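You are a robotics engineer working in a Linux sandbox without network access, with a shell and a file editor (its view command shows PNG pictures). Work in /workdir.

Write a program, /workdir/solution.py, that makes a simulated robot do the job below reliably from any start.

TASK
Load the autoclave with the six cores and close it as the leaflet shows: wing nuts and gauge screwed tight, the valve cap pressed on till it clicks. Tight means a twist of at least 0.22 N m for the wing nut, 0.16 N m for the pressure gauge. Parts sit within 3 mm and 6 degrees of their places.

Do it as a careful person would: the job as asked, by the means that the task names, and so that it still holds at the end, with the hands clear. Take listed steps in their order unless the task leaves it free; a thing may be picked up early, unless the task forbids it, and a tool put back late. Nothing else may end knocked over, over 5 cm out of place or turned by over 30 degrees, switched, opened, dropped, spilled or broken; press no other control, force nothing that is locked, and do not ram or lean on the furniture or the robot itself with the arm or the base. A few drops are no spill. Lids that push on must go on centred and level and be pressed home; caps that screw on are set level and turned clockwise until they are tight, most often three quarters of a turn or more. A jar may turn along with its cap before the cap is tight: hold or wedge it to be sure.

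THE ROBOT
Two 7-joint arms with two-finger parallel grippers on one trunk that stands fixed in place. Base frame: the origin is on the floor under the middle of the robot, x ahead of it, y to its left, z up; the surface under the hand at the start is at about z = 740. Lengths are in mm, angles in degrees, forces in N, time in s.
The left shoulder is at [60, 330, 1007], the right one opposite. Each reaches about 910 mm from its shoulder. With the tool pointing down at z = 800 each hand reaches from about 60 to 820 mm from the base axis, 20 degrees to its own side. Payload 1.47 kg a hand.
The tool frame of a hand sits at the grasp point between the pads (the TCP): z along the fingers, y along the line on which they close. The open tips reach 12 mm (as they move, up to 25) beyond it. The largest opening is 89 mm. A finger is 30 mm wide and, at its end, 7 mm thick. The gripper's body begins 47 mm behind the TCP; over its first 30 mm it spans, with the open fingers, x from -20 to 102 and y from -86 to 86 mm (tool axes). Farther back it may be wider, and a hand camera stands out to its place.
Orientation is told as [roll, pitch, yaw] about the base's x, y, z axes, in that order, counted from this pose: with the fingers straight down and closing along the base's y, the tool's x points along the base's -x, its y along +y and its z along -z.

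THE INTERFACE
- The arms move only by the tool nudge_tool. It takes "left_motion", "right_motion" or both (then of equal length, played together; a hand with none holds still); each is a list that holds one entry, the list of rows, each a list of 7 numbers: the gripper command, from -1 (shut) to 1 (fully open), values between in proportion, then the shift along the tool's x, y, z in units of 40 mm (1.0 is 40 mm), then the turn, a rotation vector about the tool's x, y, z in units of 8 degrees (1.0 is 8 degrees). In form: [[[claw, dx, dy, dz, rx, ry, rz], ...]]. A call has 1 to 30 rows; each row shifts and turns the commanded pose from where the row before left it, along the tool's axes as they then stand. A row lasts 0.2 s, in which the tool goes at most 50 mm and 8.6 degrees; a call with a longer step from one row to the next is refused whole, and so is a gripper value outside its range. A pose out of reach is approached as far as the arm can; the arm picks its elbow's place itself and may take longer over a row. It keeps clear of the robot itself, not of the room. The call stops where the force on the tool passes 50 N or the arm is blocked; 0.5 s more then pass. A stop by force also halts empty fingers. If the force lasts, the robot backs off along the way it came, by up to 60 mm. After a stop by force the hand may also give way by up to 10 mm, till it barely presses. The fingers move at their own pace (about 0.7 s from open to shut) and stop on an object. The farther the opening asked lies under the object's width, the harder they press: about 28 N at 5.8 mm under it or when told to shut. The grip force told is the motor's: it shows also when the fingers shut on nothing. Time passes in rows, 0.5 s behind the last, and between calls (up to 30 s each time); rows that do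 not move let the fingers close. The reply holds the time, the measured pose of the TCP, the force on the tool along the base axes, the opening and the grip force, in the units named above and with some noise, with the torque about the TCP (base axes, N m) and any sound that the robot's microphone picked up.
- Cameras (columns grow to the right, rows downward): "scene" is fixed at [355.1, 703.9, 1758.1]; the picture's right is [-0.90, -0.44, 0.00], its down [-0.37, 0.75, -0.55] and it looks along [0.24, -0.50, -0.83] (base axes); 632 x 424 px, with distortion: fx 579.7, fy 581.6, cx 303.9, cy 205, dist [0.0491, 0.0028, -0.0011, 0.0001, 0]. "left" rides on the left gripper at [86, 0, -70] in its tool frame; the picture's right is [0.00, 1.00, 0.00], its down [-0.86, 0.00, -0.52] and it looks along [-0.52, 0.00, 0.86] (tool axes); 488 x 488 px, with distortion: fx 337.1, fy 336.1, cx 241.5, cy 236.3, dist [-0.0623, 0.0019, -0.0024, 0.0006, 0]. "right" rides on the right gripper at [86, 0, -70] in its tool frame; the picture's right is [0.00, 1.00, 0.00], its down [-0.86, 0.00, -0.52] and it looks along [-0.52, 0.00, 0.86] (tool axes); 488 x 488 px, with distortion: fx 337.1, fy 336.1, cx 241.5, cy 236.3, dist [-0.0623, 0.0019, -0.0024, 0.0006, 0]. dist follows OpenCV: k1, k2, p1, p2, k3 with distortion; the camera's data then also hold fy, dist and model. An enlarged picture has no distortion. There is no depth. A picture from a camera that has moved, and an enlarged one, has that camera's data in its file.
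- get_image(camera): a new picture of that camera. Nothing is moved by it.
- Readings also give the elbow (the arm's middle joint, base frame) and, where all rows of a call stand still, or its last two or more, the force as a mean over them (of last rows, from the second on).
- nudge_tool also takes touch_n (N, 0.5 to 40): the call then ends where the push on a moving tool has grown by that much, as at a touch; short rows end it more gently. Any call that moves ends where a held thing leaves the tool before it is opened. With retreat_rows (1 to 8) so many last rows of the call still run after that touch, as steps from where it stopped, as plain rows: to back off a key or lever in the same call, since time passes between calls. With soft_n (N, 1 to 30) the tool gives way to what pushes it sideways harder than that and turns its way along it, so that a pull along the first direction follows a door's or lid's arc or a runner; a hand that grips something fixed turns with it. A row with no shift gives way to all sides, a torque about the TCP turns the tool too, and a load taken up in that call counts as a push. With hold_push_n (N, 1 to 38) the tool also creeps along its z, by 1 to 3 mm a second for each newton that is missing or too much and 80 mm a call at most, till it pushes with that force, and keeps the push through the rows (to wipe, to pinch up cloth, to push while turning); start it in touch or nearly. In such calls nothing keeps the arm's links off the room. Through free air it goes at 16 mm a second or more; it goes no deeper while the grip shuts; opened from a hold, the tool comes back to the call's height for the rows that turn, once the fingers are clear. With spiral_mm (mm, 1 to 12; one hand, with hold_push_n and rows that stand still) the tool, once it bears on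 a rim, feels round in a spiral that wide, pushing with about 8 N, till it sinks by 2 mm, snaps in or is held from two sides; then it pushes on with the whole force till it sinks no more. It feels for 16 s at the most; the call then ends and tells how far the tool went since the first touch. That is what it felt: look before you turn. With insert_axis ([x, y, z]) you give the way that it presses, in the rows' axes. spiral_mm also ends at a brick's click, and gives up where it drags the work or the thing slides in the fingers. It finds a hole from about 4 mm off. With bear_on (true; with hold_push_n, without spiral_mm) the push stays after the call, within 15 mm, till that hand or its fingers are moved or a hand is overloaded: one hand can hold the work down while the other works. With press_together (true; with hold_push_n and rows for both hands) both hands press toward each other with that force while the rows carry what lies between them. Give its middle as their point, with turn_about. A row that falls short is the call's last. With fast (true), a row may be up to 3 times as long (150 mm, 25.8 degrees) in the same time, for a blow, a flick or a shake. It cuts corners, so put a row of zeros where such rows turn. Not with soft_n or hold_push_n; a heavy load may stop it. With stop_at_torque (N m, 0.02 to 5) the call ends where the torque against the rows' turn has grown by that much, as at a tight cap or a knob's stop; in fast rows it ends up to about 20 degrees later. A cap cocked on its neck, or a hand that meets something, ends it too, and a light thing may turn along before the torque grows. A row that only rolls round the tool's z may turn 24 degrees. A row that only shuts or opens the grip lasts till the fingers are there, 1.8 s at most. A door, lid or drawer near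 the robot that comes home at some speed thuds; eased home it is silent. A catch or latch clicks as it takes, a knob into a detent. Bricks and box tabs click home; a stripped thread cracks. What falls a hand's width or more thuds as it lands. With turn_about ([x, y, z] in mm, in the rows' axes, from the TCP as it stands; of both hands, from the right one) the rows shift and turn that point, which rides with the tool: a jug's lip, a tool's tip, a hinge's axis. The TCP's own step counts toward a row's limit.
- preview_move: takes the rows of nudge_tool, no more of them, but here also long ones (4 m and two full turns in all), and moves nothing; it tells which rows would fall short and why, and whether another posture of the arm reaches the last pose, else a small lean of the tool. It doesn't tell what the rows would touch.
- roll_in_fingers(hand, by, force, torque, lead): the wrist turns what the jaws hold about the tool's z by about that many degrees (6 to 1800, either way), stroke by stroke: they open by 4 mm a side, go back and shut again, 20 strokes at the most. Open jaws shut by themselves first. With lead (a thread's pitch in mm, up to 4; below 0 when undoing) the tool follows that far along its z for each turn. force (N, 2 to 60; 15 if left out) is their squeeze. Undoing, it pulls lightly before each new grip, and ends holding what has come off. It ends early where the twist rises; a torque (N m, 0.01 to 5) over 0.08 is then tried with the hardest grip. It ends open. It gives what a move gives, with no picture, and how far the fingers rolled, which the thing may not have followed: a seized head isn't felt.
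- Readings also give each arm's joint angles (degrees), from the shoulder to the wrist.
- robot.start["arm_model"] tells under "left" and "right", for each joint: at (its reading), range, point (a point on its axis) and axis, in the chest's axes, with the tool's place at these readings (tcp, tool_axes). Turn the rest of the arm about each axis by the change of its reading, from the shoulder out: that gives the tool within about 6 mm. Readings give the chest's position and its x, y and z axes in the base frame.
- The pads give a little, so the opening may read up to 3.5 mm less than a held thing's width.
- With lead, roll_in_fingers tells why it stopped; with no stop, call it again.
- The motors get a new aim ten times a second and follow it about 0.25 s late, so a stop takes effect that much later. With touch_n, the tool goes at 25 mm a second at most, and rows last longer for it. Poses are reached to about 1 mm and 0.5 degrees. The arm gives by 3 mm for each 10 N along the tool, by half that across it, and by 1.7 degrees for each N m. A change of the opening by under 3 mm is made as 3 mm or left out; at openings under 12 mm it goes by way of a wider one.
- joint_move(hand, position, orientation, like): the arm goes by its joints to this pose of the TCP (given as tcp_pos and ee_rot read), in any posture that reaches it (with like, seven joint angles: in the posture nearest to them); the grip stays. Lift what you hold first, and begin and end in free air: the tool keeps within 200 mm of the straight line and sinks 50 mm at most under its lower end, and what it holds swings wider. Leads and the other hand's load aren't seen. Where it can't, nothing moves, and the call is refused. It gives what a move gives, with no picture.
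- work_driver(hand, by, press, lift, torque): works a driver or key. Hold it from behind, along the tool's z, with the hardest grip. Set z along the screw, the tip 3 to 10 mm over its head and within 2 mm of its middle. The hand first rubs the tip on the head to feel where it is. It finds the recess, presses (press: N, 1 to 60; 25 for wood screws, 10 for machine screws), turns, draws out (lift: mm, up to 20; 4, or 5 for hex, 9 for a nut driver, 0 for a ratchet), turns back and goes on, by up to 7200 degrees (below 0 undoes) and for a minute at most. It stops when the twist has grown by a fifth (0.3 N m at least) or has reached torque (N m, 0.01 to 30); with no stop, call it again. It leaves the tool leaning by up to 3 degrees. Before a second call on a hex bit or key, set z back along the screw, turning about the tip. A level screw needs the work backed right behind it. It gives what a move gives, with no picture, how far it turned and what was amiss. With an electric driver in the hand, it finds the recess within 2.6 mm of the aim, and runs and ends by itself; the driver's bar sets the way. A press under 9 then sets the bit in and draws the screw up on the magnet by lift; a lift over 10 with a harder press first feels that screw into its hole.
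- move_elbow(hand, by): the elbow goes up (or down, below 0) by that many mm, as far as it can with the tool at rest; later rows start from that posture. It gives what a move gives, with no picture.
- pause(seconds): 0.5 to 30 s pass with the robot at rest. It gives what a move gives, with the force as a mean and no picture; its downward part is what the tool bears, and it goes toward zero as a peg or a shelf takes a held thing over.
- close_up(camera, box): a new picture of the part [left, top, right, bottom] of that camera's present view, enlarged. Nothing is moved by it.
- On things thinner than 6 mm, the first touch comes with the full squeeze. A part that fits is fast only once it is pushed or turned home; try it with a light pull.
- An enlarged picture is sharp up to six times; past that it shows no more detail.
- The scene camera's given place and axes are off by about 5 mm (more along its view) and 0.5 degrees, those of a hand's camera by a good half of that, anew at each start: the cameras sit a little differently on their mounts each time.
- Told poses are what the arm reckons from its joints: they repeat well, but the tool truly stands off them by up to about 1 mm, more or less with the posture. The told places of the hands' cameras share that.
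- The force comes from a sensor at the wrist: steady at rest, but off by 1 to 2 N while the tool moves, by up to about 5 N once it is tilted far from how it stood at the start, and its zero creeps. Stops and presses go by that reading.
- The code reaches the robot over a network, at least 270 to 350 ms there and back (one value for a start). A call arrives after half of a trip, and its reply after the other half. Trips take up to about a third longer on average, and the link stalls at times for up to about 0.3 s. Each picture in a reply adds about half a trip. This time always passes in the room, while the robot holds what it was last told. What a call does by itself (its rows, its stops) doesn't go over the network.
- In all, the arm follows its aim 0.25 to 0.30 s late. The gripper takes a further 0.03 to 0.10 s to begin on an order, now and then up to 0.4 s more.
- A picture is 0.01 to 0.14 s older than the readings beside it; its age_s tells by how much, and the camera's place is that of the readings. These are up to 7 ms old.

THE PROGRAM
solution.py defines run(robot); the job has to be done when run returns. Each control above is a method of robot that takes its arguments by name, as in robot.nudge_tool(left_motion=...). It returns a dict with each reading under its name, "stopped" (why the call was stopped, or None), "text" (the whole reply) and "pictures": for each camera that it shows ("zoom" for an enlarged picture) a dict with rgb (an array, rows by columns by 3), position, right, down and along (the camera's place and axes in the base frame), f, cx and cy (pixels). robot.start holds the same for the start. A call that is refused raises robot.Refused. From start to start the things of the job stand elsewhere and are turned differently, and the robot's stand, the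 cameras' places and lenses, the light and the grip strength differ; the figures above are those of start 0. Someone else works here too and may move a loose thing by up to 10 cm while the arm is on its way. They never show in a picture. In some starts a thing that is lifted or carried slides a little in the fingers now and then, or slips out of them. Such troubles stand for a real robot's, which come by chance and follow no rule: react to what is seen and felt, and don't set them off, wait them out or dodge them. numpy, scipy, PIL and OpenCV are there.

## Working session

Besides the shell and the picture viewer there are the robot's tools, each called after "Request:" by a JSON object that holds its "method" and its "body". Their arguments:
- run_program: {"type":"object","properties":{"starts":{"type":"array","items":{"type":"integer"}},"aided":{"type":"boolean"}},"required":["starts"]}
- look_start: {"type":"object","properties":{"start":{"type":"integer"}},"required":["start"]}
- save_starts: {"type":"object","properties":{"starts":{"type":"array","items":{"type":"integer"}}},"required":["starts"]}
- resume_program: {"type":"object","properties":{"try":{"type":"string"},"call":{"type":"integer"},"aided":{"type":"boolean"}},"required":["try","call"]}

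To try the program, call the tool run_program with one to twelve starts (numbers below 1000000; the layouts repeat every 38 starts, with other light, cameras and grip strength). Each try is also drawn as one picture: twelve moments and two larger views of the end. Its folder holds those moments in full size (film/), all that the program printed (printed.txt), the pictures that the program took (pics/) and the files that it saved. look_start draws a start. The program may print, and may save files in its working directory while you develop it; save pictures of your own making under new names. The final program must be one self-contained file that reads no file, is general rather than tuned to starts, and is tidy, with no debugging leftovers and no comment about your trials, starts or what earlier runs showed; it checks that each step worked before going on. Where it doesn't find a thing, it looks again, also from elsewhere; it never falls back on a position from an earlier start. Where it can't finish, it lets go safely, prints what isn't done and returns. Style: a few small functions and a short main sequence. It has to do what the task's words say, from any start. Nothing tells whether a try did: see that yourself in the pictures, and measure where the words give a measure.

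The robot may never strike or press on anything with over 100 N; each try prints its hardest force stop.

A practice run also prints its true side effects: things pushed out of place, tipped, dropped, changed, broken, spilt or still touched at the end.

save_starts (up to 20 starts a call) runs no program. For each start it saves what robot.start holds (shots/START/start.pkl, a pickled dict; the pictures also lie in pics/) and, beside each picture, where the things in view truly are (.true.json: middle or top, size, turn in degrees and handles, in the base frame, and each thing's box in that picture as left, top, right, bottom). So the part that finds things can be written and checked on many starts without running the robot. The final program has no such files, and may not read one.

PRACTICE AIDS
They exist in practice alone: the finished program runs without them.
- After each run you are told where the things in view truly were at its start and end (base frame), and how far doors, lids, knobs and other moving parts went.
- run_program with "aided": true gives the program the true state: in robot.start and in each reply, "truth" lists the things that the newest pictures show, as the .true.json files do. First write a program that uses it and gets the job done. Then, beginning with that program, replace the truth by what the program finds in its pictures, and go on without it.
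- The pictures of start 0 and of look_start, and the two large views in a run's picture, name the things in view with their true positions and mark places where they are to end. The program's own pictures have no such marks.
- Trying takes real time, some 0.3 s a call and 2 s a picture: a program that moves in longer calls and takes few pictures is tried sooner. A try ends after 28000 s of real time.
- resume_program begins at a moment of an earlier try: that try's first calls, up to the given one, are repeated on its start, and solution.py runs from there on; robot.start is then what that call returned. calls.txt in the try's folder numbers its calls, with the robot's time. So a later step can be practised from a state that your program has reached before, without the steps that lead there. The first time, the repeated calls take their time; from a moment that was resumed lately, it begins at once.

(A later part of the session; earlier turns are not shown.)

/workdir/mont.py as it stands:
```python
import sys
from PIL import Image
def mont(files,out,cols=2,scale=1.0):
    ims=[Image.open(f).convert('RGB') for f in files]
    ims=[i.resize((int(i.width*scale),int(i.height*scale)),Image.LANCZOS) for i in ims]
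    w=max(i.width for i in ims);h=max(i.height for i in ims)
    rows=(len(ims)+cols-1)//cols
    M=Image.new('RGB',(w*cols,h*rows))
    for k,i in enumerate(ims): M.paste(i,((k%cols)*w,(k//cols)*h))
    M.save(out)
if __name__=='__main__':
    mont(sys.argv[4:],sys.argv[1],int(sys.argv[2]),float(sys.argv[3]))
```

```bash
cd /workdir; cut -c1-250 runs/027_start0/log.txt | sed 's/clock: //' | head -190
```

```text
   3 inspect wing nut [ 557. -106.  748.] score 0.82 [568.0 -107.0 748.0 sl90.0@180 hx-90.0]
   6   fit [566.9 -107.4 748.4 sl90.1@179 hx-91.2] 0.85
   6 plan wing nut right cost 1.21 of 88 direct tool [546.0 -107.0 769.4 sl144.9@-1 hx178.8] in part [-0.0 21.1 20.9 sl125.0@-90 hx-90.0]
  10   hover [567.8 -107.8 748.2 sl89.5@179 hx-91.0] 0.77
  13   down right [546.9 -107.0 770.1 sl145.1@-1 hx179.0] err [-0.    0.39  0.69] w 49.6 F [-0.8 -0.1  0.3] T [-0.01 -0.05  0.  ] 523.9
  14   shut right [546.8 -107.1 770.1 sl145.1@-1 hx179.0] err [-0.1   0.29  0.69] w 38.0 F [-0.82  0.03  0.37] T [-0.03 -0.04 -0.02] 525.1
  19   in hand [-4.8 -0.4 29.9 sl124.8@0 hx-89.8] -> [-4.7 -0.3 29.1 sl125.1@-0 hx-90.2] 0.96
  20   pot [548.2 60.1 840.5 sl0.2@-32 hx0.1] 0.96
  23   set: rise -3.0 short 3.8 part [501.0 13.8 867.4 sl0.2@50 hx60.0] goal [501.7 13.4 866.5 sl0.2@-32 hx60.1] right [482.7 24.2 888.0 sl125.1@-30 hx-30.1] err [-0.61  0.61  0.  ] w 38.0 F [-1.  -0.4  0.4] T [-0.01 -0.09  0.08] 541.6 stopped
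  29 down right [501.0 14.5 906.8 sl179.8@-4 hx59.7] err [-0.66  1.14 -0.34] w 48.1 F [-0.5 -0.6  0.2] T [ 0.09 -0.07  0.  ] 552.5
  30 shut right [501.7 14.1 907.1 sl179.8@-4 hx59.7] err [ 0.04  0.74 -0.04] w 4.4 F [ 0.31 -0.79  0.12] T [ 0.06 -0.14  0.02] 553.9
  31 turn0 total 112 right [501.8 12.9 906.8 sl179.6@-109 hx-52.2] err [ 0.14 -0.46  0.05] w 4.4 F [ 2.  -3.6  0. ] T [ 0.13 -0.07  0.05] 556.8
  32 back right [500.9 14.2 906.9 sl179.7@-34 hx127.9] err [-0.76  0.84  0.15] w 47.7 F [-0.9 -0.4  0.1] T [ 0.05 -0.13  0.01] 559.8
  33 shut right [501.1 14.0 907.1 sl179.7@-52 hx127.6] err [-0.56  0.64  0.35] w 4.4 F [-1.13 -0.83  0.08] T [ 0.11 -0.05  0.  ] 561.3
  34 turn1 total 292 right [502.1 12.9 906.5 sl179.7@-124 hx-52.3] err [ 0.44 -0.46  0.37] w 4.4 F [ 0.7 -3.   0.2] T [ 0.12 -0.1   0.04] 565.7
  35 back right [501.3 13.9 907.6 sl179.8@-79 hx127.8] err [-0.36  0.54  1.47] w 48.3 F [-1.1 -1.2  0.5] T [ 0.14 -0.16  0.  ] 568.7
  36 shut right [501.0 13.9 907.2 sl179.6@-86 hx127.7] err [-0.66  0.54  1.07] w 4.4 F [-1.21 -0.82  0.36] T [ 0.12 -0.17  0.  ] 570.1
  37 turn2 total 472 right [501.9 12.7 906.6 sl179.6@-109 hx-52.6] err [ 0.24 -0.66  1.1 ] w 4.4 F [ 0.8 -3.1  0.3] T [ 0.1  -0.16  0.05] 574.2
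  38 back right [501.1 14.3 907.3 sl179.9@38 hx127.9] err [-0.56  0.94  1.8 ] w 48.3 F [-1.  -0.5  0.6] T [ 0.06 -0.14  0.01] 577.2
  39 shut right [501.1 13.8 907.2 sl179.9@38 hx127.7] err [-0.56  0.44  1.7 ] w 4.4 F [-0.96 -0.78  0.52] T [ 0.07 -0.07  0.02] 578.6
  40 turn3 total 652 right [501.9 12.9 906.6 sl179.8@-116 hx-52.7] err [ 0.24 -0.46  1.72] w 4.4 F [ 0.5 -3.3  0.3] T [ 0.03 -0.16  0.05] 582.6
  41 back right [501.3 14.6 907.4 sl179.6@-52 hx128.0] err [-0.36  1.24  2.52] w 48.3 F [-0.8 -0.9  0.2] T [ 0.12 -0.11  0.01] 585.7
  42 shut right [501.0 14.1 906.9 sl179.6@-66 hx127.7] err [-0.66  0.74  2.02] w 4.4 F [-1.45 -1.14  0.33] T [ 0.09 -0.14  0.01] 587.1
  43 turn4 total 832 right [501.9 13.0 906.0 sl179.7@-142 hx-52.3] err [ 0.24 -0.36  1.75] w 4.4 F [-0.1 -2.7  0.2] T [ 0.04 -0.1   0.  ] 591.1
  44 back right [501.4 14.2 907.7 sl179.6@-38 hx128.1] err [-0.26  0.84  3.45] w 48.1 F [-0.5 -0.6  0.1] T [ 0.08 -0.06  0.01] 594.1
  45 shut right [500.9 14.3 907.4 sl179.6@-52 hx127.9] err [-0.76  0.94  3.15] w 4.4 F [-0.66 -0.5   0.35] T [ 0.07 -0.11  0.01] 595.6
  46 turn5 total 1012 right [502.5 12.6 906.7 sl179.7@-98 hx-52.5] err [ 0.84 -0.76  3.07] w 4.4 F [ 0.4 -3.4  0.5] T [ 0.03 -0.07  0.04] 600.0
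  47 back right [501.1 13.8 907.4 sl179.8@-115 hx128.0] err [-0.56  0.44  3.77] w 48.3 F [-0.5 -0.4  0.5] T [ 0.06 -0.06  0.02] 603.0
  48 shut right [501.3 13.7 907.2 sl179.9@-97 hx127.8] err [-0.36  0.34  3.57] w 4.4 F [-0.72 -0.43  0.53] T [ 0.09 -0.13 -0.01] 604.5
  49 turn6 total 1192 right [501.9 13.0 906.5 sl179.9@-52 hx-52.3] err [ 0.24 -0.36  3.5 ] w 4.4 F [ 0.  -3.3  0.6] T [ 0.08 -0.06  0.03] 608.9
  50 back right [501.4 13.6 906.8 sl179.7@-71 hx127.8] err [-0.26  0.24  3.8 ] w 48.3 F [-0.8 -0.4  0.6] T [ 0.06 -0.11  0.01] 611.9
  51 shut right [501.0 14.9 908.8 sl179.7@-71 hx127.9] err [-0.66  1.54  5.8 ] w 0.0 F [-1.03 -0.8   1.88] T [ 0.12 -0.06  0.01] 613.3
  52 turn7 total 1372 right [500.9 14.4 908.0 sl179.9@-97 hx-52.3] err [-0.76  1.04  5.62] w 0.0 F [-0.9 -0.7  1.1] T [ 0.06 -0.07  0.  ] 617.4
  53 back right [501.1 14.1 907.5 sl179.8@-26 hx127.9] err [-0.56  0.74  5.12] w 48.3 F [-0.8 -0.5  0.5] T [ 0.08 -0.12  0.01] 620.5
  54 shut right [501.3 14.0 908.7 sl179.8@-26 hx127.8] err [-0.36  0.64  6.32] w 0.0 F [-1.38 -1.22  2.3 ] T [ 0.11 -0.09  0.01] 621.9
  55 turn8 total 1552 right [501.5 13.7 907.7 sl179.9@-52 hx-52.4] err [-0.16  0.34  5.95] w 0.0 F [-1.3 -0.7  0.4] T [ 0.06 -0.14  0.01] 626.0
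  56 back right [501.1 14.0 907.3 sl179.7@-34 hx128.0] err [-0.56  0.64  5.55] w 47.7 F [-0.9 -0.5  0.4] T [ 0.08 -0.13  0.02] 629.0
  57 shut right [501.1 14.2 908.6 sl179.7@-34 hx127.8] err [-0.56  0.84  6.85] w 0.0 F [-1.66 -0.96  2.33] T [ 0.1  -0.13  0.01] 630.6
  58 turn9 total 1732 right [501.1 14.2 906.9 sl179.7@-97 hx-52.4] err [-0.56  0.84  5.77] w 0.0 F [-0.7 -0.5  0.4] T [ 0.08 -0.09  0.  ] 634.6
  59 back right [501.9 14.4 906.9 sl179.9@-52 hx127.8] err [0.24 1.04 5.77] w 47.7 F [-1.  -0.5  0.7] T [ 0.06 -0.14  0.  ] 637.7
  60 shut right [501.5 14.0 906.7 sl179.7@-124 hx127.8] err [-0.16  0.64  5.57] w 0.0 F [-0.88 -0.6   0.79] T [ 0.08 -0.13  0.01] 639.3
  61 turn10 total 1912 right [501.0 14.0 907.1 sl179.8@-142 hx-52.2] err [-0.66  0.64  6.6 ] w 0.0 F [-1.3 -0.4  0.4] T [ 0.06 -0.19  0.01] 643.3
  62 back right [501.2 13.7 906.8 sl179.6@-38 hx128.0] err [-0.46  0.34  6.3 ] w 47.7 F [-1.  -0.6  0.2] T [ 0.08 -0.14  0.  ] 646.3
  63 shut right [501.3 14.1 907.2 sl179.6@-38 hx127.8] err [-0.36  0.74  6.7 ] w 0.0 F [-1.29 -0.66  0.66] T [ 0.07 -0.18  0.01] 647.8
  64 turn11 total 1942 right [501.1 14.1 907.4 sl179.7@-82 hx97.8] err [-0.56  0.74  7.  ] w 0.0 F [-0.9 -0.7  0.2] T [ 0.09 -0.13  0.01] 650.8
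  65 turn11 total 1972 right [501.6 14.4 908.2 sl179.6@-112 hx68.0] err [-0.06  1.04  7.9 ] w 0.0 F [-1.  -0.9  2.7] T [ 0.03 -0.14  0.01] 653.8
  66 turn11 total 2002 right [501.4 14.5 908.5 sl179.7@-71 hx37.8] err [-0.26  1.14  8.31] w 0.0 F [-1.2 -1.   3.1] T [ 0.09 -0.14  0.04] 656.8
  67 turn11 total 2032 right [501.6 13.6 908.4 sl179.8@-56 hx7.9] err [-0.06  0.24  8.31] w 0.0 F [-1.4 -1.5  3.1] T [ 0.04 -0.14  0.01] 659.9
  68 turn11 total 2062 right [501.6 13.5 908.5 sl179.5@-59 hx-22.5] err [-0.06  0.14  8.52] w 0.0 F [-1.4 -1.8  4. ] T [ 0.01 -0.09  0.03] 663.1
  69 turn11 total 2092 right [501.0 13.5 908.1 sl179.7@-97 hx-52.2] err [-0.66  0.14  8.22] w 0.0 F [-1.9 -1.   3.8] T [ 0.05 -0.11  0.04] 666.3
  70 back right [500.9 14.4 906.6 sl179.8@-25 hx128.1] err [-0.76  1.04  6.72] w 47.7 F [-0.9 -0.4  0.1] T [ 0.04 -0.11  0.01] 669.5
  71 shut right [501.2 14.7 908.0 sl179.8@-52 hx127.9] err [-0.46  1.34  8.12] w 0.0 F [-1.32 -0.38  1.28] T [ 0.09 -0.13  0.01] 671.0
  72 turn12 total 2122 right [501.1 13.8 908.2 sl179.8@-109 hx98.0] err [-0.56  0.44  8.43] w 0.0 F [-1.7 -0.6  2.8] T [ 0.08 -0.09  0.03] 674.0
  73 turn12 total 2152 right [501.0 13.9 906.9 sl179.6@-146 hx67.9] err [-0.66  0.54  7.23] w 0.0 F [-1.1 -0.4  0.3] T [ 0.06 -0.16  0.01] 677.0
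  74 turn12 total 2182 right [501.4 14.7 907.4 sl179.8@-142 hx38.0] err [-0.26  1.34  7.83] w 0.0 F [-1.1 -0.4  0.1] T [ 0.05 -0.15  0.01] 680.1
  75 turn12 total 2212 right [500.9 14.7 907.5 sl179.6@-48 hx7.9] err [-0.76  1.34  8.04] w 0.0 F [-1.2 -0.4  0.2] T [ 0.04 -0.16  0.01] 683.3
  76 turn12 total 2242 right [501.3 14.4 907.3 sl179.7@-67 hx-22.0] err [-0.36  1.04  7.94] w 0.0 F [-0.8 -0.5  0.6] T [ 0.07 -0.12  0.02] 686.5
  77 turn12 total 2272 right [500.7 14.3 908.1 sl179.7@-124 hx-52.1] err [-0.96  0.94  8.85] w 0.0 F [-2.  -0.8  2.9] T [ 0.05 -0.1   0.03] 689.7
  78 back right [501.1 14.0 907.1 sl179.5@-63 hx127.9] err [-0.56  0.64  7.85] w 48.3 F [-1.4 -0.4  0.5] T [ 0.05 -0.2   0.01] 693.0
  79 shut right [501.2 14.0 908.2 sl179.6@-66 hx127.8] err [-0.46  0.64  8.95] w 0.0 F [-1.29 -0.38  1.69] T [ 0.06 -0.14  0.01] 694.4
  80    !! stopped in row 7 (right hand): the held thing left the tool; the commanded pose is now the measured one
  80 turn13 total 2288 right [500.7 13.9 908.2 sl179.7@-113 hx112.2] err [0. 0. 0.] w 0.0 F [-1.4 -0.8  2.4] T [ 0.02 -0.1   0.03] 696.3 stopped in row 7 (right hand): the held thing left the tool; the commanded pose is now the measured one
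  81 rest right [500.7 13.8 908.3 sl179.8@-94 hx112.1] err [ 0.  -0.1  0.1] w 0.0 F [-0.86 -0.22  0.57] T [ 0.03 -0.13  0.01] 697.9
  82 more 252.2 252.4 0.0 [-0.91 -0.8   0.37] [ 0.08 -0.13  0.01] None
  83 more 250.2 250.3 0.0 [-1.03 -0.4   0.25] [ 0.07 -0.13  0.01] None
  84 more 248.2 248.0 0.0 [-0.95 -0.54  0.36] [ 0.05 -0.13  0.01] None
  85 more 246.2 246.2 0.0 [-0.87 -0.44  0.51] [ 0.06 -0.14  0.01] None
  86 more 244.2 244.2 0.0 [-0.9  -0.53  0.38] [ 0.05 -0.12  0.01] None
  87 more 242.2 242.5 0.0 [-0.7  -0.25  0.62] [ 0.01 -0.11  0.01] None
  88 more 240.2 240.2 0.0 [-1.01 -0.38  0.58] [ 0.07 -0.15  0.01] None
  89 more 238.2 238.3 0.0 [-0.89 -0.2   0.46] [ 0.02 -0.14  0.01] None
  90 more 236.2 236.1 0.0 [-0.99 -0.34  0.44] [ 0.05 -0.12  0.02] None
  91 more 234.2 234.3 0.0 [-0.86 -0.45  0.46] [ 0.1  -0.11  0.01] None
  92 more 232.2 232.2 0.0 [-0.85 -0.48  0.63] [ 0.08 -0.11  0.01] None
  93 more 230.2 230.4 0.0 [-0.78 -0.4   0.48] [ 0.06 -0.12  0.01] None
  94 more 228.2 228.4 0.0 [-1.03 -0.53  0.56] [ 0.09 -0.14  0.01] None
  95 more 226.2 226.2 0.0 [-1.08 -0.21  0.51] [ 0.02 -0.15  0.01] None
  96 more 224.2 224.4 0.0 [-0.77 -0.68  0.68] [ 0.09 -0.11  0.01] None
  97 more 222.2 222.2 0.0 [-0.8  -0.58  0.3 ] [ 0.07 -0.12  0.02] None
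  98 more 220.2 220.4 0.0 [-0.82 -0.68  0.64] [ 0.1  -0.09  0.01] None
  99 more 218.2 218.0 0.0 [-1.11 -0.59  0.4 ] [ 0.08 -0.17  0.01] None
 100 more 216.2 216.2 0.0 [-1.07 -0.71  0.49] [ 0.09 -0.15  0.01] None
 101 more 214.2 214.4 0.0 [-1.13 -0.84  0.59] [ 0.14 -0.17  0.01] None
 102 more 212.2 212.1 0.0 [-0.79 -0.55  0.6 ] [ 0.06 -0.14  0.01] None
 103 more 210.2 210.2 0.0 [-1.05 -0.48  0.47] [ 0.09 -0.16  0.01] None
 104 more 208.2 208.2 0.0 [-1.14 -0.54  0.16] [ 0.1  -0.14  0.01] None
 105 more 206.2 206.4 0.0 [-1.2  -0.44  0.48] [ 0.07 -0.15  0.01] None
 106 more 204.2 204.3 0.0 [-1.07 -0.44  0.42] [ 0.04 -0.15  0.01] None
 107 more 202.2 202.1 0.0 [-1.08 -0.41  0.56] [ 0.05 -0.17  0.01] None
 108 more 200.2 200.4 0.0 [-1.02 -0.35  0.5 ] [ 0.08 -0.16  0.02] None
 109 more 198.2 198.1 0.0 [-0.92 -0.37  0.48] [ 0.04 -0.14  0.01] None
 110 more 196.2 196.0 0.0 [-1.17 -0.69  0.04] [ 0.07 -0.17  0.01] None
 111 more 194.2 194.3 0.0 [-1.19 -0.38  0.59] [ 0.   -0.18  0.01] None
 112 open right [501.2 13.5 908.1 sl179.7@-146 hx52.2] err [ 0.5 -0.4 -0.1] w 48.3 F [-1.03 -0.58  0.67] T [ 0.11 -0.15  0.01] 747.4
 116   check wing nut [501.1 13.3 859.3 sl0.6@-43 hx53.3] goal [501.7 13.4 859.5 sl0.2@-32 hx52.2] 0.39
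 116    truth wing nut [382.0, 57.0, 748.0] 174.0 90 [740.0, 756.0]
 116    truth wing nut [426.0, -48.0, 748.0] 67.0 90 [740.0, 756.0]
 119 inspect gauge [ 610. -101.  751.] score 0.82 [616.2 -67.7 751.0 sl90.0@-105 hx-15.0]
 122   fit [614.4 -66.4 751.1 sl89.8@-101 hx-10.6] 0.85
 122 plan gauge right cost 1.47 of 29 direct tool [605.2 -115.8 767.7 sl135.2@79 hx79.4] in part [0.0 -16.5 50.3 sl135.0@90 hx-90.0]
 125   hover [614.9 -67.1 750.8 sl89.9@-102 hx-11.5] 0.74
 128   down right [604.0 -115.2 767.4 sl135.1@80 hx79.5] err [-1.07  1.21 -0.06] w 62.4 F [-1.  -0.4  0.4] T [ 0.03 -0.08 -0.08] 776.5
 129   shut right [604.1 -115.3 767.6 sl135.1@80 hx79.5] err [-0.97  1.11  0.14] w 50.0 F [-1.13 -0.35  0.63] T [-0.01 -0.11 -0.11] 778.3
 133   in hand [23.1 1.3 46.7 sl135.1@-180 hx-89.9] -> [21.2 1.2 48.6 sl137.3@-177 hx-88.4] 0.87
 134   pot [548.0 59.5 840.7 sl0.2@-29 hx-0.1] 0.88
 137   set: rise -3.0 short 1.9 part [548.2 60.7 888.7 sl0.2@-147 hx-60.5] goal [548.2 59.4 889.7 sl0.2@-29 hx-60.1] right [532.7 52.4 938.7 sl137.0@28 hx-148.3] err [-0.38  1.36  1.91] w 50.0 F [ 0.2 -0.1  2.7] T [ 0.09 -0.21 -0.02] 791.6
 140    !! heard: thud, thud, thud, thud
 143 down right [547.0 60.6 953.0 sl179.9@164 hx119.3] err [-1.17  1.19 -0.2 ] w 64.0 F [-1.27 -0.42  0.32] T [ 0.06 -0.16  0.01] 802.3
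 144 shut right [547.0 60.6 953.0 sl179.9@164 hx119.3] err [-1.17  1.19 -0.2 ] w 0.0 F [-1.28 -0.42  0.29] T [ 0.07 -0.15  0.01] 803.7
 145 turn0 total 171 right [547.6 60.6 951.4 sl179.9@83 hx-51.6] err [-0.57  1.19 -0.38] w 0.0 F [-1.4 -0.1  0.3] T [ 0.   -0.18  0.01] 807.8
 146 back right [547.6 60.3 951.5 sl179.8@65 hx128.8] err [-0.57  0.89 -0.28] w 64.0 F [-1.3 -0.2  0.1] T [ 0.02 -0.18  0.01] 811.1
 147 shut right [547.4 60.3 951.4 sl179.8@39 hx128.6] err [-0.77  0.89 -0.38] w 0.0 F [-1.2  -0.32  0.27] T [ 0.04 -0.17  0.01] 812.8
 148 turn1 total 351 right [547.5 60.4 949.5 sl179.8@102 hx-51.3] err [-0.67  0.99 -0.78] w 0.0 F [-1.1 -0.4  0.4] T [ 0.05 -0.15  0.01] 816.9
 149 back right [547.1 60.4 950.6 sl179.8@-168 hx128.7] err [-1.07  0.99  0.32] w 64.0 F [-1.3 -0.9  0.4] T [ 0.13 -0.18  0.01] 820.1
 150 shut right [547.4 60.1 950.3 sl179.8@-168 hx128.4] err [-0.77  0.69  0.02] w 0.0 F [-1.47 -0.32  0.39] T [ 0.06 -0.24  0.02] 821.5
 151 turn2 total 531 right [547.1 60.7 948.0 sl179.7@83 hx-51.5] err [-1.07  1.29 -0.78] w 0.0 F [-0.9 -0.5  0.3] T [ 0.06 -0.13  0.01] 825.7
 152 back right [547.4 60.8 948.7 sl179.8@39 hx128.8] err [-0.77  1.39 -0.08] w 64.5 F [-1.1 -0.7 -0.2] T [ 0.1  -0.16  0.01] 828.7
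 153 shut right [547.5 60.7 948.6 sl179.8@38 hx128.5] err [-0.67  1.29 -0.18] w 0.0 F [-1.14 -0.54  0.19] T [ 0.06 -0.19  0.02] 830.2
 154 turn3 total 711 right [547.4 60.5 946.9 sl179.9@83 hx-51.5] err [-0.77  1.09 -0.38] w 0.0 F [-0.8 -0.9  0.2] T [ 0.12 -0.11  0.01] 834.2
 155 back right [547.1 60.7 946.6 sl179.8@-168 hx128.9] err [-1.07  1.29 -0.68] w 64.0 F [-1.5 -0.3  0.2] T [ 0.05 -0.22  0.01] 837.4
 156 shut right [547.4 60.6 946.7 sl179.8@-168 hx128.7] err [-0.77  1.19 -0.58] w 0.0 F [-1.41 -0.28  0.13] T [ 0.02 -0.2   0.02] 839.0
 157 turn4 total 891 right [547.2 60.2 945.0 sl179.7@110 hx-51.5] err [-0.97  0.79 -0.78] w 0.0 F [-1.  -0.4  0.3] T [ 0.05 -0.15  0.01] 843.0
 158 back right [547.3 60.8 945.7 sl179.7@-6 hx128.8] err [-0.87  1.39 -0.08] w 64.0 F [-1.1 -0.6  0.6] T [ 0.08 -0.17  0.  ] 846.0
 159 shut right [547.0 60.4 945.2 sl179.8@12 hx128.5] err [-1.17  0.99 -0.58] w 0.0 F [-1.37 -0.56  0.59] T [ 0.1  -0.2   0.02] 847.5
 160 turn5 total 1071 right [547.1 60.4 943.6 sl179.8@102 hx-51.4] err [-1.07  0.99 -0.68] w 0.0 F [-1.3 -0.4 -0.2] T [ 0.05 -0.19  0.01] 851.6
 161 back right [547.8 60.6 944.0 sl179.9@-51 hx128.9] err [-0.37  1.19 -0.28] w 64.0 F [-1.5 -0.6  0. ] T [ 0.1  -0.23  0.02] 854.9
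 162 shut right [547.4 60.4 943.8 sl179.9@-51 hx128.6] err [-0.77  0.99 -0.48] w 0.0 F [-1.21 -0.54  0.07] T [ 0.07 -0.17  0.02] 856.5
 163 turn6 total 1101 right [547.2 60.4 943.3 sl179.8@35 hx98.6] err [-0.97  0.99 -0.73] w 0.0 F [-1.1 -0.6  0.1] T [ 0.07 -0.15  0.02] 859.5
 164 turn6 total 1131 right [546.8 60.9 943.8 sl179.9@23 hx68.4] err [-1.37  1.49  0.02] w 0.0 F [-0.8 -0.5  0.1] T [ 0.07 -0.12  0.  ] 862.3
 165 turn6 total 1161 right [547.1 60.6 943.3 sl179.9@-142 hx38.5] err [-1.07  1.19 -0.23] w 0.0 F [-1.3 -0.3  0.2] T [ 0.03 -0.2   0.01] 865.4
 166 turn6 total 1191 right [547.2 60.6 943.9 sl179.9@-171 hx8.6] err [-0.97  1.19  0.62] w 0.0 F [-1.4 -0.2  0.2] T [ 0.01 -0.2   0.02] 868.4
 167 turn6 total 1221 right [547.5 60.4 943.2 sl179.8@132 hx-21.3] err [-0.67  0.99  0.17] w 0.0 F [-1.4 -0.6  0.2] T [ 0.07 -0.2   0.01] 871.2
 168 turn6 total 1251 right [547.5 60.0 943.4 sl179.7@128 hx-51.6] err [-0.67  0.59  0.62] w 0.0 F [-1.3 -0.3  0.4] T [ 0.04 -0.2   0.01] 874.0
 169 back right [547.1 60.3 943.7 sl180.0@0 hx128.6] err [-1.07  0.89  0.92] w 64.5 F [-1.4 -0.5  0.2] T [ 0.06 -0.21  0.02] 877.1
 170 shut right [547.2 60.3 943.6 sl180.0@0 hx128.7] err [-0.97  0.89  0.82] w 0.0 F [-1.15 -0.31  0.08] T [ 0.03 -0.17  0.01] 878.5
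 171 turn7 total 1281 right [546.9 60.4 944.0 sl179.9@-171 hx98.7] err [-1.27  0.99  1.47] w 0.0 F [-1.2 -0.2  0.2] T [ 0.02 -0.18  0.02] 881.5
 172 turn7 total 1311 right [547.3 60.8 943.8 sl179.8@158 hx68.4] err [-0.87  1.39  1.52] w 0.0 F [-1.3 -0.6  0.5] T [ 0.08 -0.2   0.02] 884.5
 173 turn7 total 1341 right [547.3 60.6 943.4 sl179.7@147 hx38.7] err [-0.87  1.19  1.37] w 0.0 F [-1.  -0.5  0.3] T [ 0.06 -0.15  0.02] 887.6
 174 turn7 total 1371 right [547.7 60.4 943.5 sl179.9@144 hx8.7] err [-0.47  0.99  1.72] w 0.0 F [-1.4 -0.1  0.7] T [ 0.01 -0.2   0.01] 890.6
 175 turn7 total 1401 right [547.6 60.4 943.3 sl179.8@132 hx-21.6] err [-0.57  0.99  1.77] w 0.0 F [-1.2 -0.5  0.3] T [ 0.07 -0.17  0.01] 893.6
 176 turn7 total 1431 right [547.6 60.2 943.6 sl179.9@-51 hx-51.4] err [-0.57  0.79  2.32] w 0.0 F [-1.5 -0.2  0.2] T [ 0.02 -0.21  0.01] 896.9
 177 back right [548.1 59.9 943.9 sl179.9@39 hx128.8] err [-0.07  0.49  2.62] w 64.5 F [-1.6 -0.5 -0.2] T [ 0.07 -0.24  0.01] 900.1
 178 shut right [547.5 60.3 943.6 sl179.9@39 hx128.6] err [-0.67  0.89  2.32] w 0.0 F [-1.43 -0.55  0.17] T [ 0.07 -0.22  0.01] 901.7
 179 turn8 total 1461 right [547.6 60.2 943.7 sl179.9@98 hx98.4] err [-0.57  0.79  2.67] w 0.0 F [-1.1 -0.3  0.2] T [ 0.04 -0.17  0.01] 904.7
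 180 turn8 total 1491 right [547.4 60.0 943.5 sl179.9@114 hx68.6] err [-0.77  0.59  2.72] w 0.0 F [-1.1 -0.5  0.5] T [ 0.06 -0.16  0.01] 908.0
 181 turn8 total 1521 right [547.3 60.3 943.5 sl179.8@129 hx38.7] err [-0.87  0.89  2.97] w 0.0 F [-1.3 -0.3  0.2] T [ 0.03 -0.2   0.02] 911.2
 182 turn8 total 1551 right [547.6 60.5 943.6 sl179.7@99 hx8.6] err [-0.57  1.09  3.32] w 0.0 F [-1.6 -0.3  0.4] T [ 0.05 -0.23  0.02] 914.4
 183 turn8 total 1581 right [547.8 60.3 943.5 sl179.7@87 hx-21.6] err [-0.37  0.89  3.47] w 0.0 F [-1.3 -0.5  0.3] T [ 0.07 -0.2   0.02] 917.6
 184 turn8 total 1611 right [547.2 60.6 943.3 sl179.9@38 hx-51.5] err [-0.97  1.19  3.52] w 0.0 F [-1.2 -0.7  0.4] T [ 0.1  -0.19  0.02] 920.9
 185 back right [548.0 60.5 943.3 sl179.9@-96 hx128.9] err [-0.17  1.09  3.52] w 64.5 F [-1.3 -0.5  0.2] T [ 0.06 -0.2   0.01] 924.1
 186 shut right [547.7 60.7 943.3 sl179.9@-96 hx128.7] err [-0.47  1.29  3.52] w 0.0 F [-1.27 -0.15  0.1 ] T [ 0.03 -0.2   0.01] 925.5
 187 turn9 total 1641 right [547.3 60.5 943.7 sl180.0@0 hx98.6] err [-0.87  1.09  4.17] w 0.0 F [-1.2 -0.2  0.6] T [ 0.03 -0.18  0.01] 928.5
 188 turn9 total 1671 right [547.5 60.5 943.6 sl179.9@158 hx68.5] err [-0.67  1.09  4.32] w 0.0 F [-1.3 -0.2  0.7] T [ 0.02 -0.2   0.02] 931.8
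 189 turn9 total 1701 right [547.6 60.7 943.5 sl179.8@129 hx38.6] err [-0.57  1.29  4.47] w 0.0 F [-1.5 -0.3  0.2] T [ 0.03 -0.23  0.02] 935.0
 190 turn9 total 1731 right [547.9 60.1 943.6 sl179.9@-126 hx8.5] err [-0.27  0.69  4.82] w 0.0 F [-1.3  0.1  0.4] T [-0.01 -0.2   0.02] 938.0
 191 turn9 total 1761 right [547.7 60.5 943.4 sl179.9@159 hx-21.4] err [-0.47  1.09  4.87] w 0.0 F [-1.3 -0.3  0.2] T [ 0.04 -0.19  0.02] 941.1
 192 turn9 total 1791 right [547.7 60.4 943.3 sl179.7@128 hx-51.5] err [-0.47  0.99  5.02] w 0.0 F [-1.2 -0.5  0.5] T [ 0.07 -0.18  0.01] 944.1
 193 back right [547.5 60.1 943.4 sl179.7@57 hx128.6] err [-0.67  0.69  5.12] w 64.0 F [-1.1 -0.1  0.3] T [ 0.01 -0.17  0.02] 947.1
 194 shut right [547.5 60.1 943.3 sl179.8@65 hx128.4] err [-0.67  0.69  5.02] w 0.0 F [-1.52 -0.22  0.67] T [ 0.01 -0.26  0.01] 948.5
 195 turn10 total 1821 right [548.0 59.8 943.7 sl179.9@53 hx98.4] err [-0.17  0.39  5.67] w 0.0 F [-1.9 -0.1  0.7] T [ 0.02 -0.28  0.01] 951.8
 196 turn10 total 1851 right [547.4 60.1 943.6 sl179.9@114 hx68.7] err [-0.77  0.69  5.82] w 0.0 F [-1.4 -0.1  0.3] T [ 0.01 -0.21  0.02] 955.0
 197 turn10 total 1881 right [547.4 59.6 943.2 sl179.9@129 hx38.7] err [-0.77  0.19  5.67] w 0.0 F [-1.5 -0.2  0.3] T [ 0.03 -0.23  0.  ] 958.2
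 198 turn10 total 1911 right [547.8 60.0 943.9 sl179.8@99 hx8.6] err [-0.37  0.59  6.62] w 0.0 F [-1.2 -0.4  0.5] T [ 0.06 -0.18  0.01] 961.5
 199 turn10 total 1941 right [547.7 59.8 943.5 sl179.7@87 hx-21.5] err [-0.47  0.39  6.47] w 0.0 F [-1.2  0.   0.2] T [-0.01 -0.19  0.01] 964.7
 200 turn10 total 1971 right [547.4 59.9 943.4 sl179.7@83 hx-51.7] err [-0.77  0.49  6.62] w 0.0 F [-1.5 -0.2  0.2] T [ 0.03 -0.21  0.02] 967.9
 201 back right [547.3 60.0 943.8 sl179.8@12 hx128.6] err [-0.87  0.59  7.02] w 64.5 F [-1.6 -0.2  0.6] T [ 0.03 -0.24  0.02] 971.4
 202 shut right [547.3 60.2 943.9 sl179.8@39 hx128.6] err [-0.87  0.79  7.12] w 0.0 F [-1.6  -0.14  0.36] T [ 0.03 -0.23  0.01] 972.9
 203 turn11 total 2001 right [547.3 60.4 943.9 sl179.8@9 hx98.6] err [-0.87  0.99  7.37] w 0.0 F [-1.4 -0.3  0.3] T [ 0.04 -0.21  0.01] 976.1
 204 turn11 total 2031 right [547.8 60.4 943.4 sl180.0@0 hx68.7] err [-0.37  0.99  7.12] w 0.0 F [-1.5 -0.3  0.3] T [ 0.04 -0.22  0.02] 979.3
 205 turn11 total 2061 right [547.7 59.8 943.3 sl179.8@155 hx38.5] err [-0.47  0.39  7.27] w 0.0 F [-1.2 -0.4  0.5] T [ 0.05 -0.19  0.01] 982.5
 206 turn11 total 2091 right [547.8 59.8 943.6 sl179.7@117 hx8.5] err [-0.37  0.39  7.82] w 0.0 F [-1.3  0.   0.5] T [-0.01 -0.19  0.01] 985.8
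 207 turn11 total 2121 right [547.8 60.0 943.7 sl180.0@0 hx-21.5] err [-0.37  0.59  8.17] w 0.0 F [-1.   0.1  0.4] T [-0.02 -0.15  0.01] 989.0
 208 turn11 total 2151 right [547.3 60.4 943.3 sl179.9@174 hx-51.5] err [-0.87  0.99  8.02] w 0.0 F [-1.5 -0.5  0.3] T [ 0.06 -0.21  0.02] 992.2
 209 back right [546.4 60.8 943.8 sl179.9@84 hx128.6] err [-1.77  1.39  8.52] w 64.0 F [-1.7  0.3  0.6] T [-0.03 -0.25  0.01] 995.7
 210 shut right [548.1 60.1 944.1 sl179.8@65 hx128.6] err [-0.07  0.69  8.82] w 0.0 F [-1.54  0.1   0.51] T [-0.03 -0.23  0.01] 997.1
 211 turn12 total 2181 right [547.1 60.3 943.2 sl179.9@99 hx98.6] err [-1.07  0.89  8.17] w 0.0 F [-1.5 -0.4  0.5] T [ 0.05 -0.22  0.02] 1000.3
 212 turn12 total 2211 right [547.5 60.3 943.8 sl179.9@113 hx68.3] err [-0.67  0.89  9.02] w 0.0 F [-1.5 -0.1  0.4] T [ 0.02 -0.22  0.01] 1003.5
 213 turn12 total 2241 right [547.5 59.9 943.9 sl179.8@129 hx38.6] err [-0.67  0.49  9.37] w 0.0 F [-1.5 -0.2  0.8] T [ 0.03 -0.23  0.01] 1006.8
 214 turn12 total 2271 right [547.1 59.9 944.3 sl179.7@117 hx8.6] err [-1.07  0.49 10.02] w 0.0 F [-1.4 -0.2  0.7] T [ 0.01 -0.21  0.01] 1010.0
 215 turn12 total 2301 right [547.4 59.9 943.5 sl179.9@-21 hx-21.3] err [-0.77  0.49  9.47] w 0.0 F [-1.7 -0.2  0.8] T [ 0.04 -0.25  0.01] 1013.2
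 216 turn12 total 2331 right [547.1 60.5 943.8 sl179.9@128 hx-51.5] err [-1.07  1.09 10.02] w 0.0 F [-1.6 -0.1  0. ] T [ 0.01 -0.24  0.02] 1016.4
 217 back right [547.6 60.1 943.5 sl179.9@-51 hx129.0] err [-0.57  0.69  9.72] w 64.0 F [-1.8  0.3  0.3] T [-0.02 -0.27  0.01] 1019.7
 218 shut right [547.6 60.0 943.9 sl180.0@0 hx128.6] err [-0.57  0.59 10.12] w 0.0 F [-1.48 -0.14  0.59] T [ 0.   -0.23  0.01] 1021.3
 219 turn13 total 2361 right [547.6 60.2 943.4 sl179.9@-171 hx98.6] err [-0.57  0.79  9.87] w 0.0 F [-1.6  0.3  0.6] T [-0.05 -0.24  0.01] 1024.5
 220 turn13 total 2391 right [547.2 60.7 943.5 sl179.8@158 hx68.4] err [-0.97  1.29 10.22] w 0.0 F [-1.3 -0.3  0.6] T [ 0.04 -0.2   0.01] 1027.7
 221 turn13 total 2421 right [547.4 60.2 943.3 sl179.7@174 hx38.7] err [-0.77  0.79 10.27] w 0.0 F [-1.7 -0.1  0.6] T [ 0.01 -0.25  0.01] 1031.0
 222 turn13 total 2451 right [547.4 60.4 943.8 sl179.6@155 hx8.6] err [-0.77  0.99 11.02] w 0.0 F [-1.3 -0.2  0.7] T [ 0.03 -0.19  0.01] 1034.2
 223 turn13 total 2481 right [547.7 60.7 943.8 sl179.8@-175 hx-21.3] err [-0.47  1.29 11.27] w 0.0 F [-1.5 -0.2  0.2] T [ 0.03 -0.23  0.01] 1037.4
 224 turn13 total 2511 right [547.8 60.3 943.8 sl179.7@147 hx-51.6] err [-0.37  0.89 11.52] w 0.0 F [-1.3 -0.4  0.4] T [ 0.06 -0.2   0.01] 1040.6
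 225 back right [547.3 59.7 943.3 sl179.9@129 hx128.7] err [-0.87  0.29 11.02] w 64.0 F [-1.7  0.2  0. ] T [-0.02 -0.25  0.01] 1044.0
```

View /workdir/runs/027_start0/film.png

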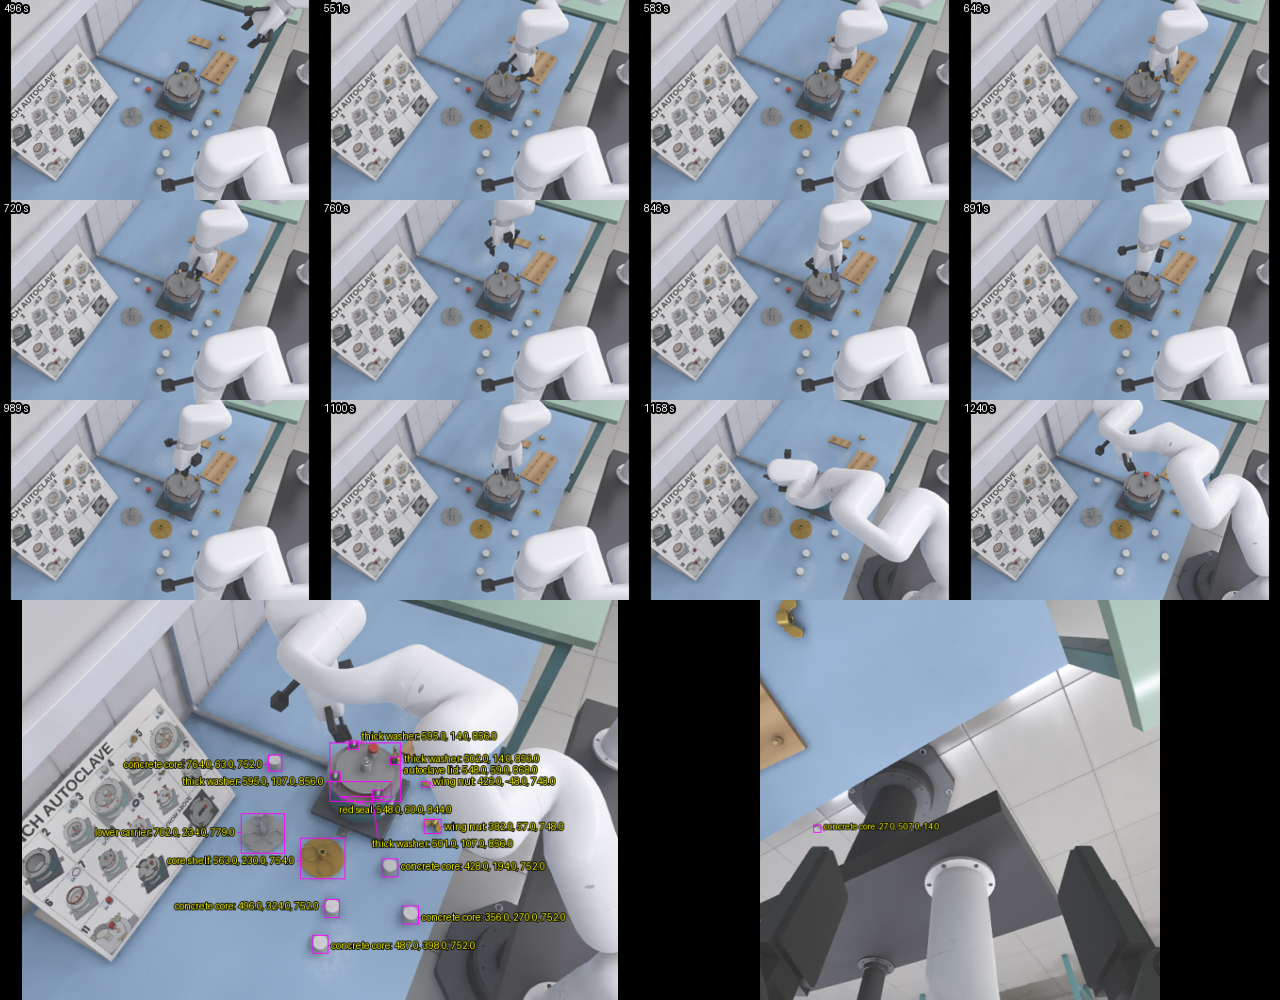

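```bash
cd /workdir && cut -c1-250 runs/027_start0/log.txt | sed 's/clock: //' | grep -v -e ' more ' -e ' turn[0-9]' -e ' back ' -e 'shut right' -e 'truth' | tail -26; rm -f v/a.png; python3 mont.py v/a.png 3 0.68 runs/027_start0/*_gauge.jpg runs/027_start0/*cap.jpg; ls runs/027_start0/*.jpg
```

```text
 243 rest right [547.4 59.9 943.9 sl179.9@38 hx128.3] err [-0.77  0.49 14.62] w 0.0 F [-1.34 -0.48  0.71] T [ 0.06 -0.19  0.01] 1095.4
 274 open right [547.5 60.1 943.6 sl179.8@158 hx68.5] err [-0.67  0.69 14.32] w 64.5 F [-1.05 -0.29  0.8 ] T [ 0.05 -0.14  0.01] 1145.9
 277   check gauge [547.5 61.0 880.6 sl1.1@120 hx65.8] goal [548.2 59.4 880.7 sl0.2@-29 hx68.6] 0.07
 281 inspect valve cap [694.  85. 753.] score 0.9 [694.0 85.0 740.0 sl0.0@0 hx0.0]
 284   fit [694.4 83.6 739.1 sl0.2@-100 hx-2.0] 0.81
 284 plan valve cap left cost 0.42 of 86 direct tool [703.5 88.4 773.1 sl170.0@-152 hx28.0] in part [-10.3 -0.0 34.0 sl170.0@0 hx180.0]
 287   hover [694.3 83.9 739.0 sl0.7@-122 hx-2.2] 0.89
 290   down left [701.7 87.1 771.7 sl169.9@-153 hx28.1] err [-1.64 -1.58 -1.31] w 33.6 F [-0.2  0.3  0. ] T [-0.06 -0.04  0.03] 1176.8
 291   shut left [701.6 87.2 771.7 sl169.9@-153 hx28.1] err [-1.74 -1.48 -1.31] w 22.1 F [ 0.17  0.34 -0.25] T [-0.06  0.01  0.03] 1178.2
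 295   in hand [-2.2 -0.4 33.6 sl169.9@-179 hx-180.0] -> [-1.6 0.7 33.6 sl167.2@178 hx179.8] 0.89
 296   pot [547.6 58.7 840.1 sl0.2@-39 hx0.2] 0.85
 298   set: rise -3.0 short 13.8 part [547.1 21.6 872.8 sl0.2@-31 hx89.8] goal [547.8 22.7 862.0 sl0.2@-39 hx90.2] left [548.0 12.5 905.2 sl167.1@92 hx-90.5] err [-0.8  -1.07  0.  ] w 21.6 F [0.1 0.7 0.2] T [-0.13 -0.03  0.03] 1192.6 stopped i
 305   check valve cap [546.9 21.6 872.3 sl0.4@-34 hx89.3] goal [547.1 21.6 872.8 sl0.2@-31 hx89.8] 0.29
 308 touch left [545.9 14.1 911.0 sl179.8@-180 hx-89.9] err [-1.9  -0.58  0.  ] w 0.0 F [0.  0.2 0.3] T [-0.04 -0.02  0.02] 1211.8 stopped in row 5 (left hand): TOUCH
 309 press top 887.0 left [546.2 14.0 910.9 sl179.8@-180 hx-89.9] err [-1.6  -0.68  1.4 ] w 0.0 F [-0.76  0.76  2.72] T [-0.03 -0.03  0.03] 1213.4
 310 press top 887.0 left [546.2 13.8 910.9 sl179.8@-180 hx-89.9] err [-1.6  -0.88  2.9 ] w 0.0 F [-1.66  1.28  4.24] T [-0.01  0.01  0.04] 1215.0
 311 press top 886.9 left [546.2 13.9 910.8 sl179.9@-135 hx-89.9] err [-1.6  -0.78  4.3 ] w 0.0 F [-2.11  1.1   6.88] T [0.   0.03 0.05] 1216.7
 312 press top 886.8 left [546.3 13.7 910.7 sl179.9@135 hx-89.9] err [-1.5  -0.98  5.7 ] w 0.0 F [-3.44  2.48  8.59] T [0.07 0.09 0.06] 1218.3
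 313    !! heard: snap
 313 press top 885.9 left [546.3 14.0 909.8 sl180.0@0 hx-89.9] err [-1.5  -0.68  6.3 ] w 0.0 F [-3.76  2.27 10.53] T [0.05 0.06 0.07] 1219.9 heard: snap
 314 press top 885.9 left [546.4 14.0 909.8 sl179.9@135 hx-89.8] err [-1.4  -0.68  7.8 ] w 0.0 F [-5.21  3.84 11.93] T [0.1  0.1  0.07] 1221.5
 315 press top 885.9 left [546.4 14.0 909.8 sl179.9@135 hx-89.8] err [-1.4  -0.68  9.3 ] w 0.0 F [-6.7   4.73 14.99] T [0.17 0.17 0.09] 1223.2
 316 press top 885.8 left [546.4 14.0 909.7 sl179.9@90 hx-89.8] err [-1.4  -0.68 10.7 ] w 0.0 F [-8.1   5.64 17.95] T [0.2  0.2  0.09] 1224.8
 317 press top 885.8 left [546.5 14.0 909.7 sl179.9@90 hx-89.8] err [-1.3  -0.68 12.2 ] w 0.0 F [-8.8   6.09 19.48] T [0.2  0.22 0.1 ] 1226.4
 318 press top 885.8 left [546.5 14.0 909.7 sl179.9@90 hx-89.8] err [-1.3  -0.68 13.7 ] w 0.0 F [-10.25   6.96  22.53] T [0.26 0.23 0.1 ] 1228.0
 325 after [547.9 21.9 860.4 sl1.2@-150 hx89.8] 0.63
runs/027_start0/0006_look_wingnut.jpg
runs/027_start0/0010_hover_wingnut.jpg
runs/027_start0/0019_hand_wingnut.jpg
runs/027_start0/0116_check_wingnut.jpg
runs/027_start0/0122_look_gauge.jpg
runs/027_start0/0125_hover_gauge.jpg
runs/027_start0/0133_hand_gauge.jpg
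runs/027_start0/0277_check_gauge.jpg
runs/027_start0/0284_look_valvecap.jpg
runs/027_start0/0287_hover_valvecap.jpg
runs/027_start0/0295_hand_valvecap.jpg
runs/027_start0/0305_check_valvecap.jpg
runs/027_start0/0325_after0.jpg
runs/027_start0/0325_after1.jpg
```

View /workdir/v/a.png

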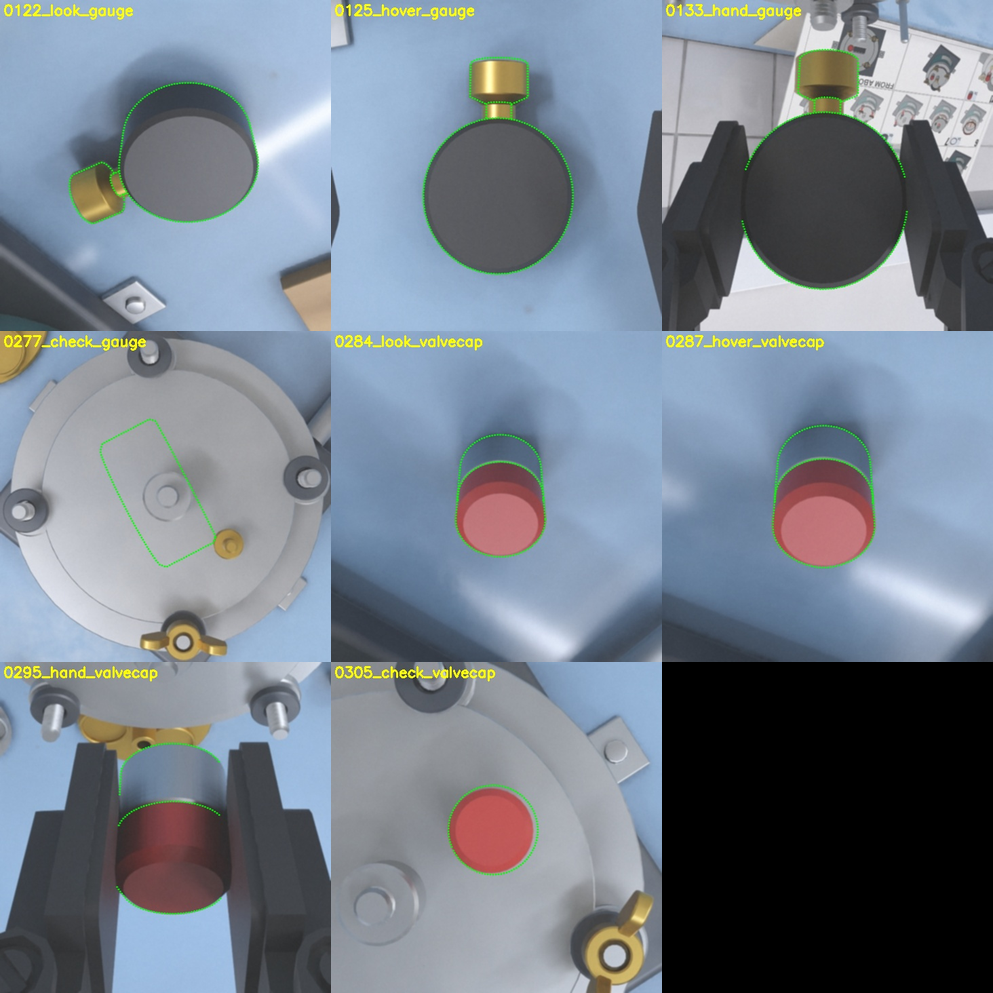

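```bash
cd /workdir && cat dv.py | head -30; ls runs/027_start0/pics | tr '\n' ' '; cat runs/027_start0/pics/*281_zoom.json 2>/dev/null | head -30
```

```text
import json,numpy as np,cv2
from PIL import Image
np.set_printoptions(precision=2,suppress=True,linewidth=160)
def load(f):
    d=json.load(open(f.replace('.png','.json')))
    d={k:(np.array(v) if isinstance(v,list) else v) for k,v in d.items()}
    d['rgb']=np.array(Image.open(f).convert('RGB'));return d
def ray(p,u,v):
    d=p['along']+p['right']*(u-p['cx'])/p['f']+p['down']*(v-p['cy'])/p.get('fy',p['f']);return d/np.linalg.norm(d)
def tri(*obs):
    A=0;b=0
    for p,u,v in obs:
        d=ray(p,u,v);M=np.eye(3)-np.outer(d,d);A=A+M;b=b+M@p['position']
    X=np.linalg.solve(A,b);return X,[round(float(np.linalg.norm(np.cross(X-p['position'],ray(p,u,v)))),2) for p,u,v in obs]
def onz(p,u,v,z):
    d=ray(p,u,v);return p['position']+d*(z-p['position'][2])/d[2]
340_zoom.json 340_zoom.png 343_zoom.json 343_zoom.png 346_zoom.json 346_zoom.png 350_zoom.json 350_zoom.png 360_zoom.json 360_zoom.png 361_zoom.json 361_zoom.png 463_zoom.json 463_zoom.png 466_zoom.json 466_zoom.png 470_zoom.json 470_zoom.png 473_zoom.json 473_zoom.png 481_zoom.json 481_zoom.png 482_zoom.json 482_zoom.png 632_zoom.json 632_zoom.png 636_zoom.json 636_zoom.png 640_zoom.json 640_zoom.png 643_zoom.json 643_zoom.png 651_zoom.json 651_zoom.png 652_zoom.json 652_zoom.png 661_zoom.json 661_zoom.png 679_zoom.json 679_zoom.png 682_zoom.json 682_zoom.png 
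```

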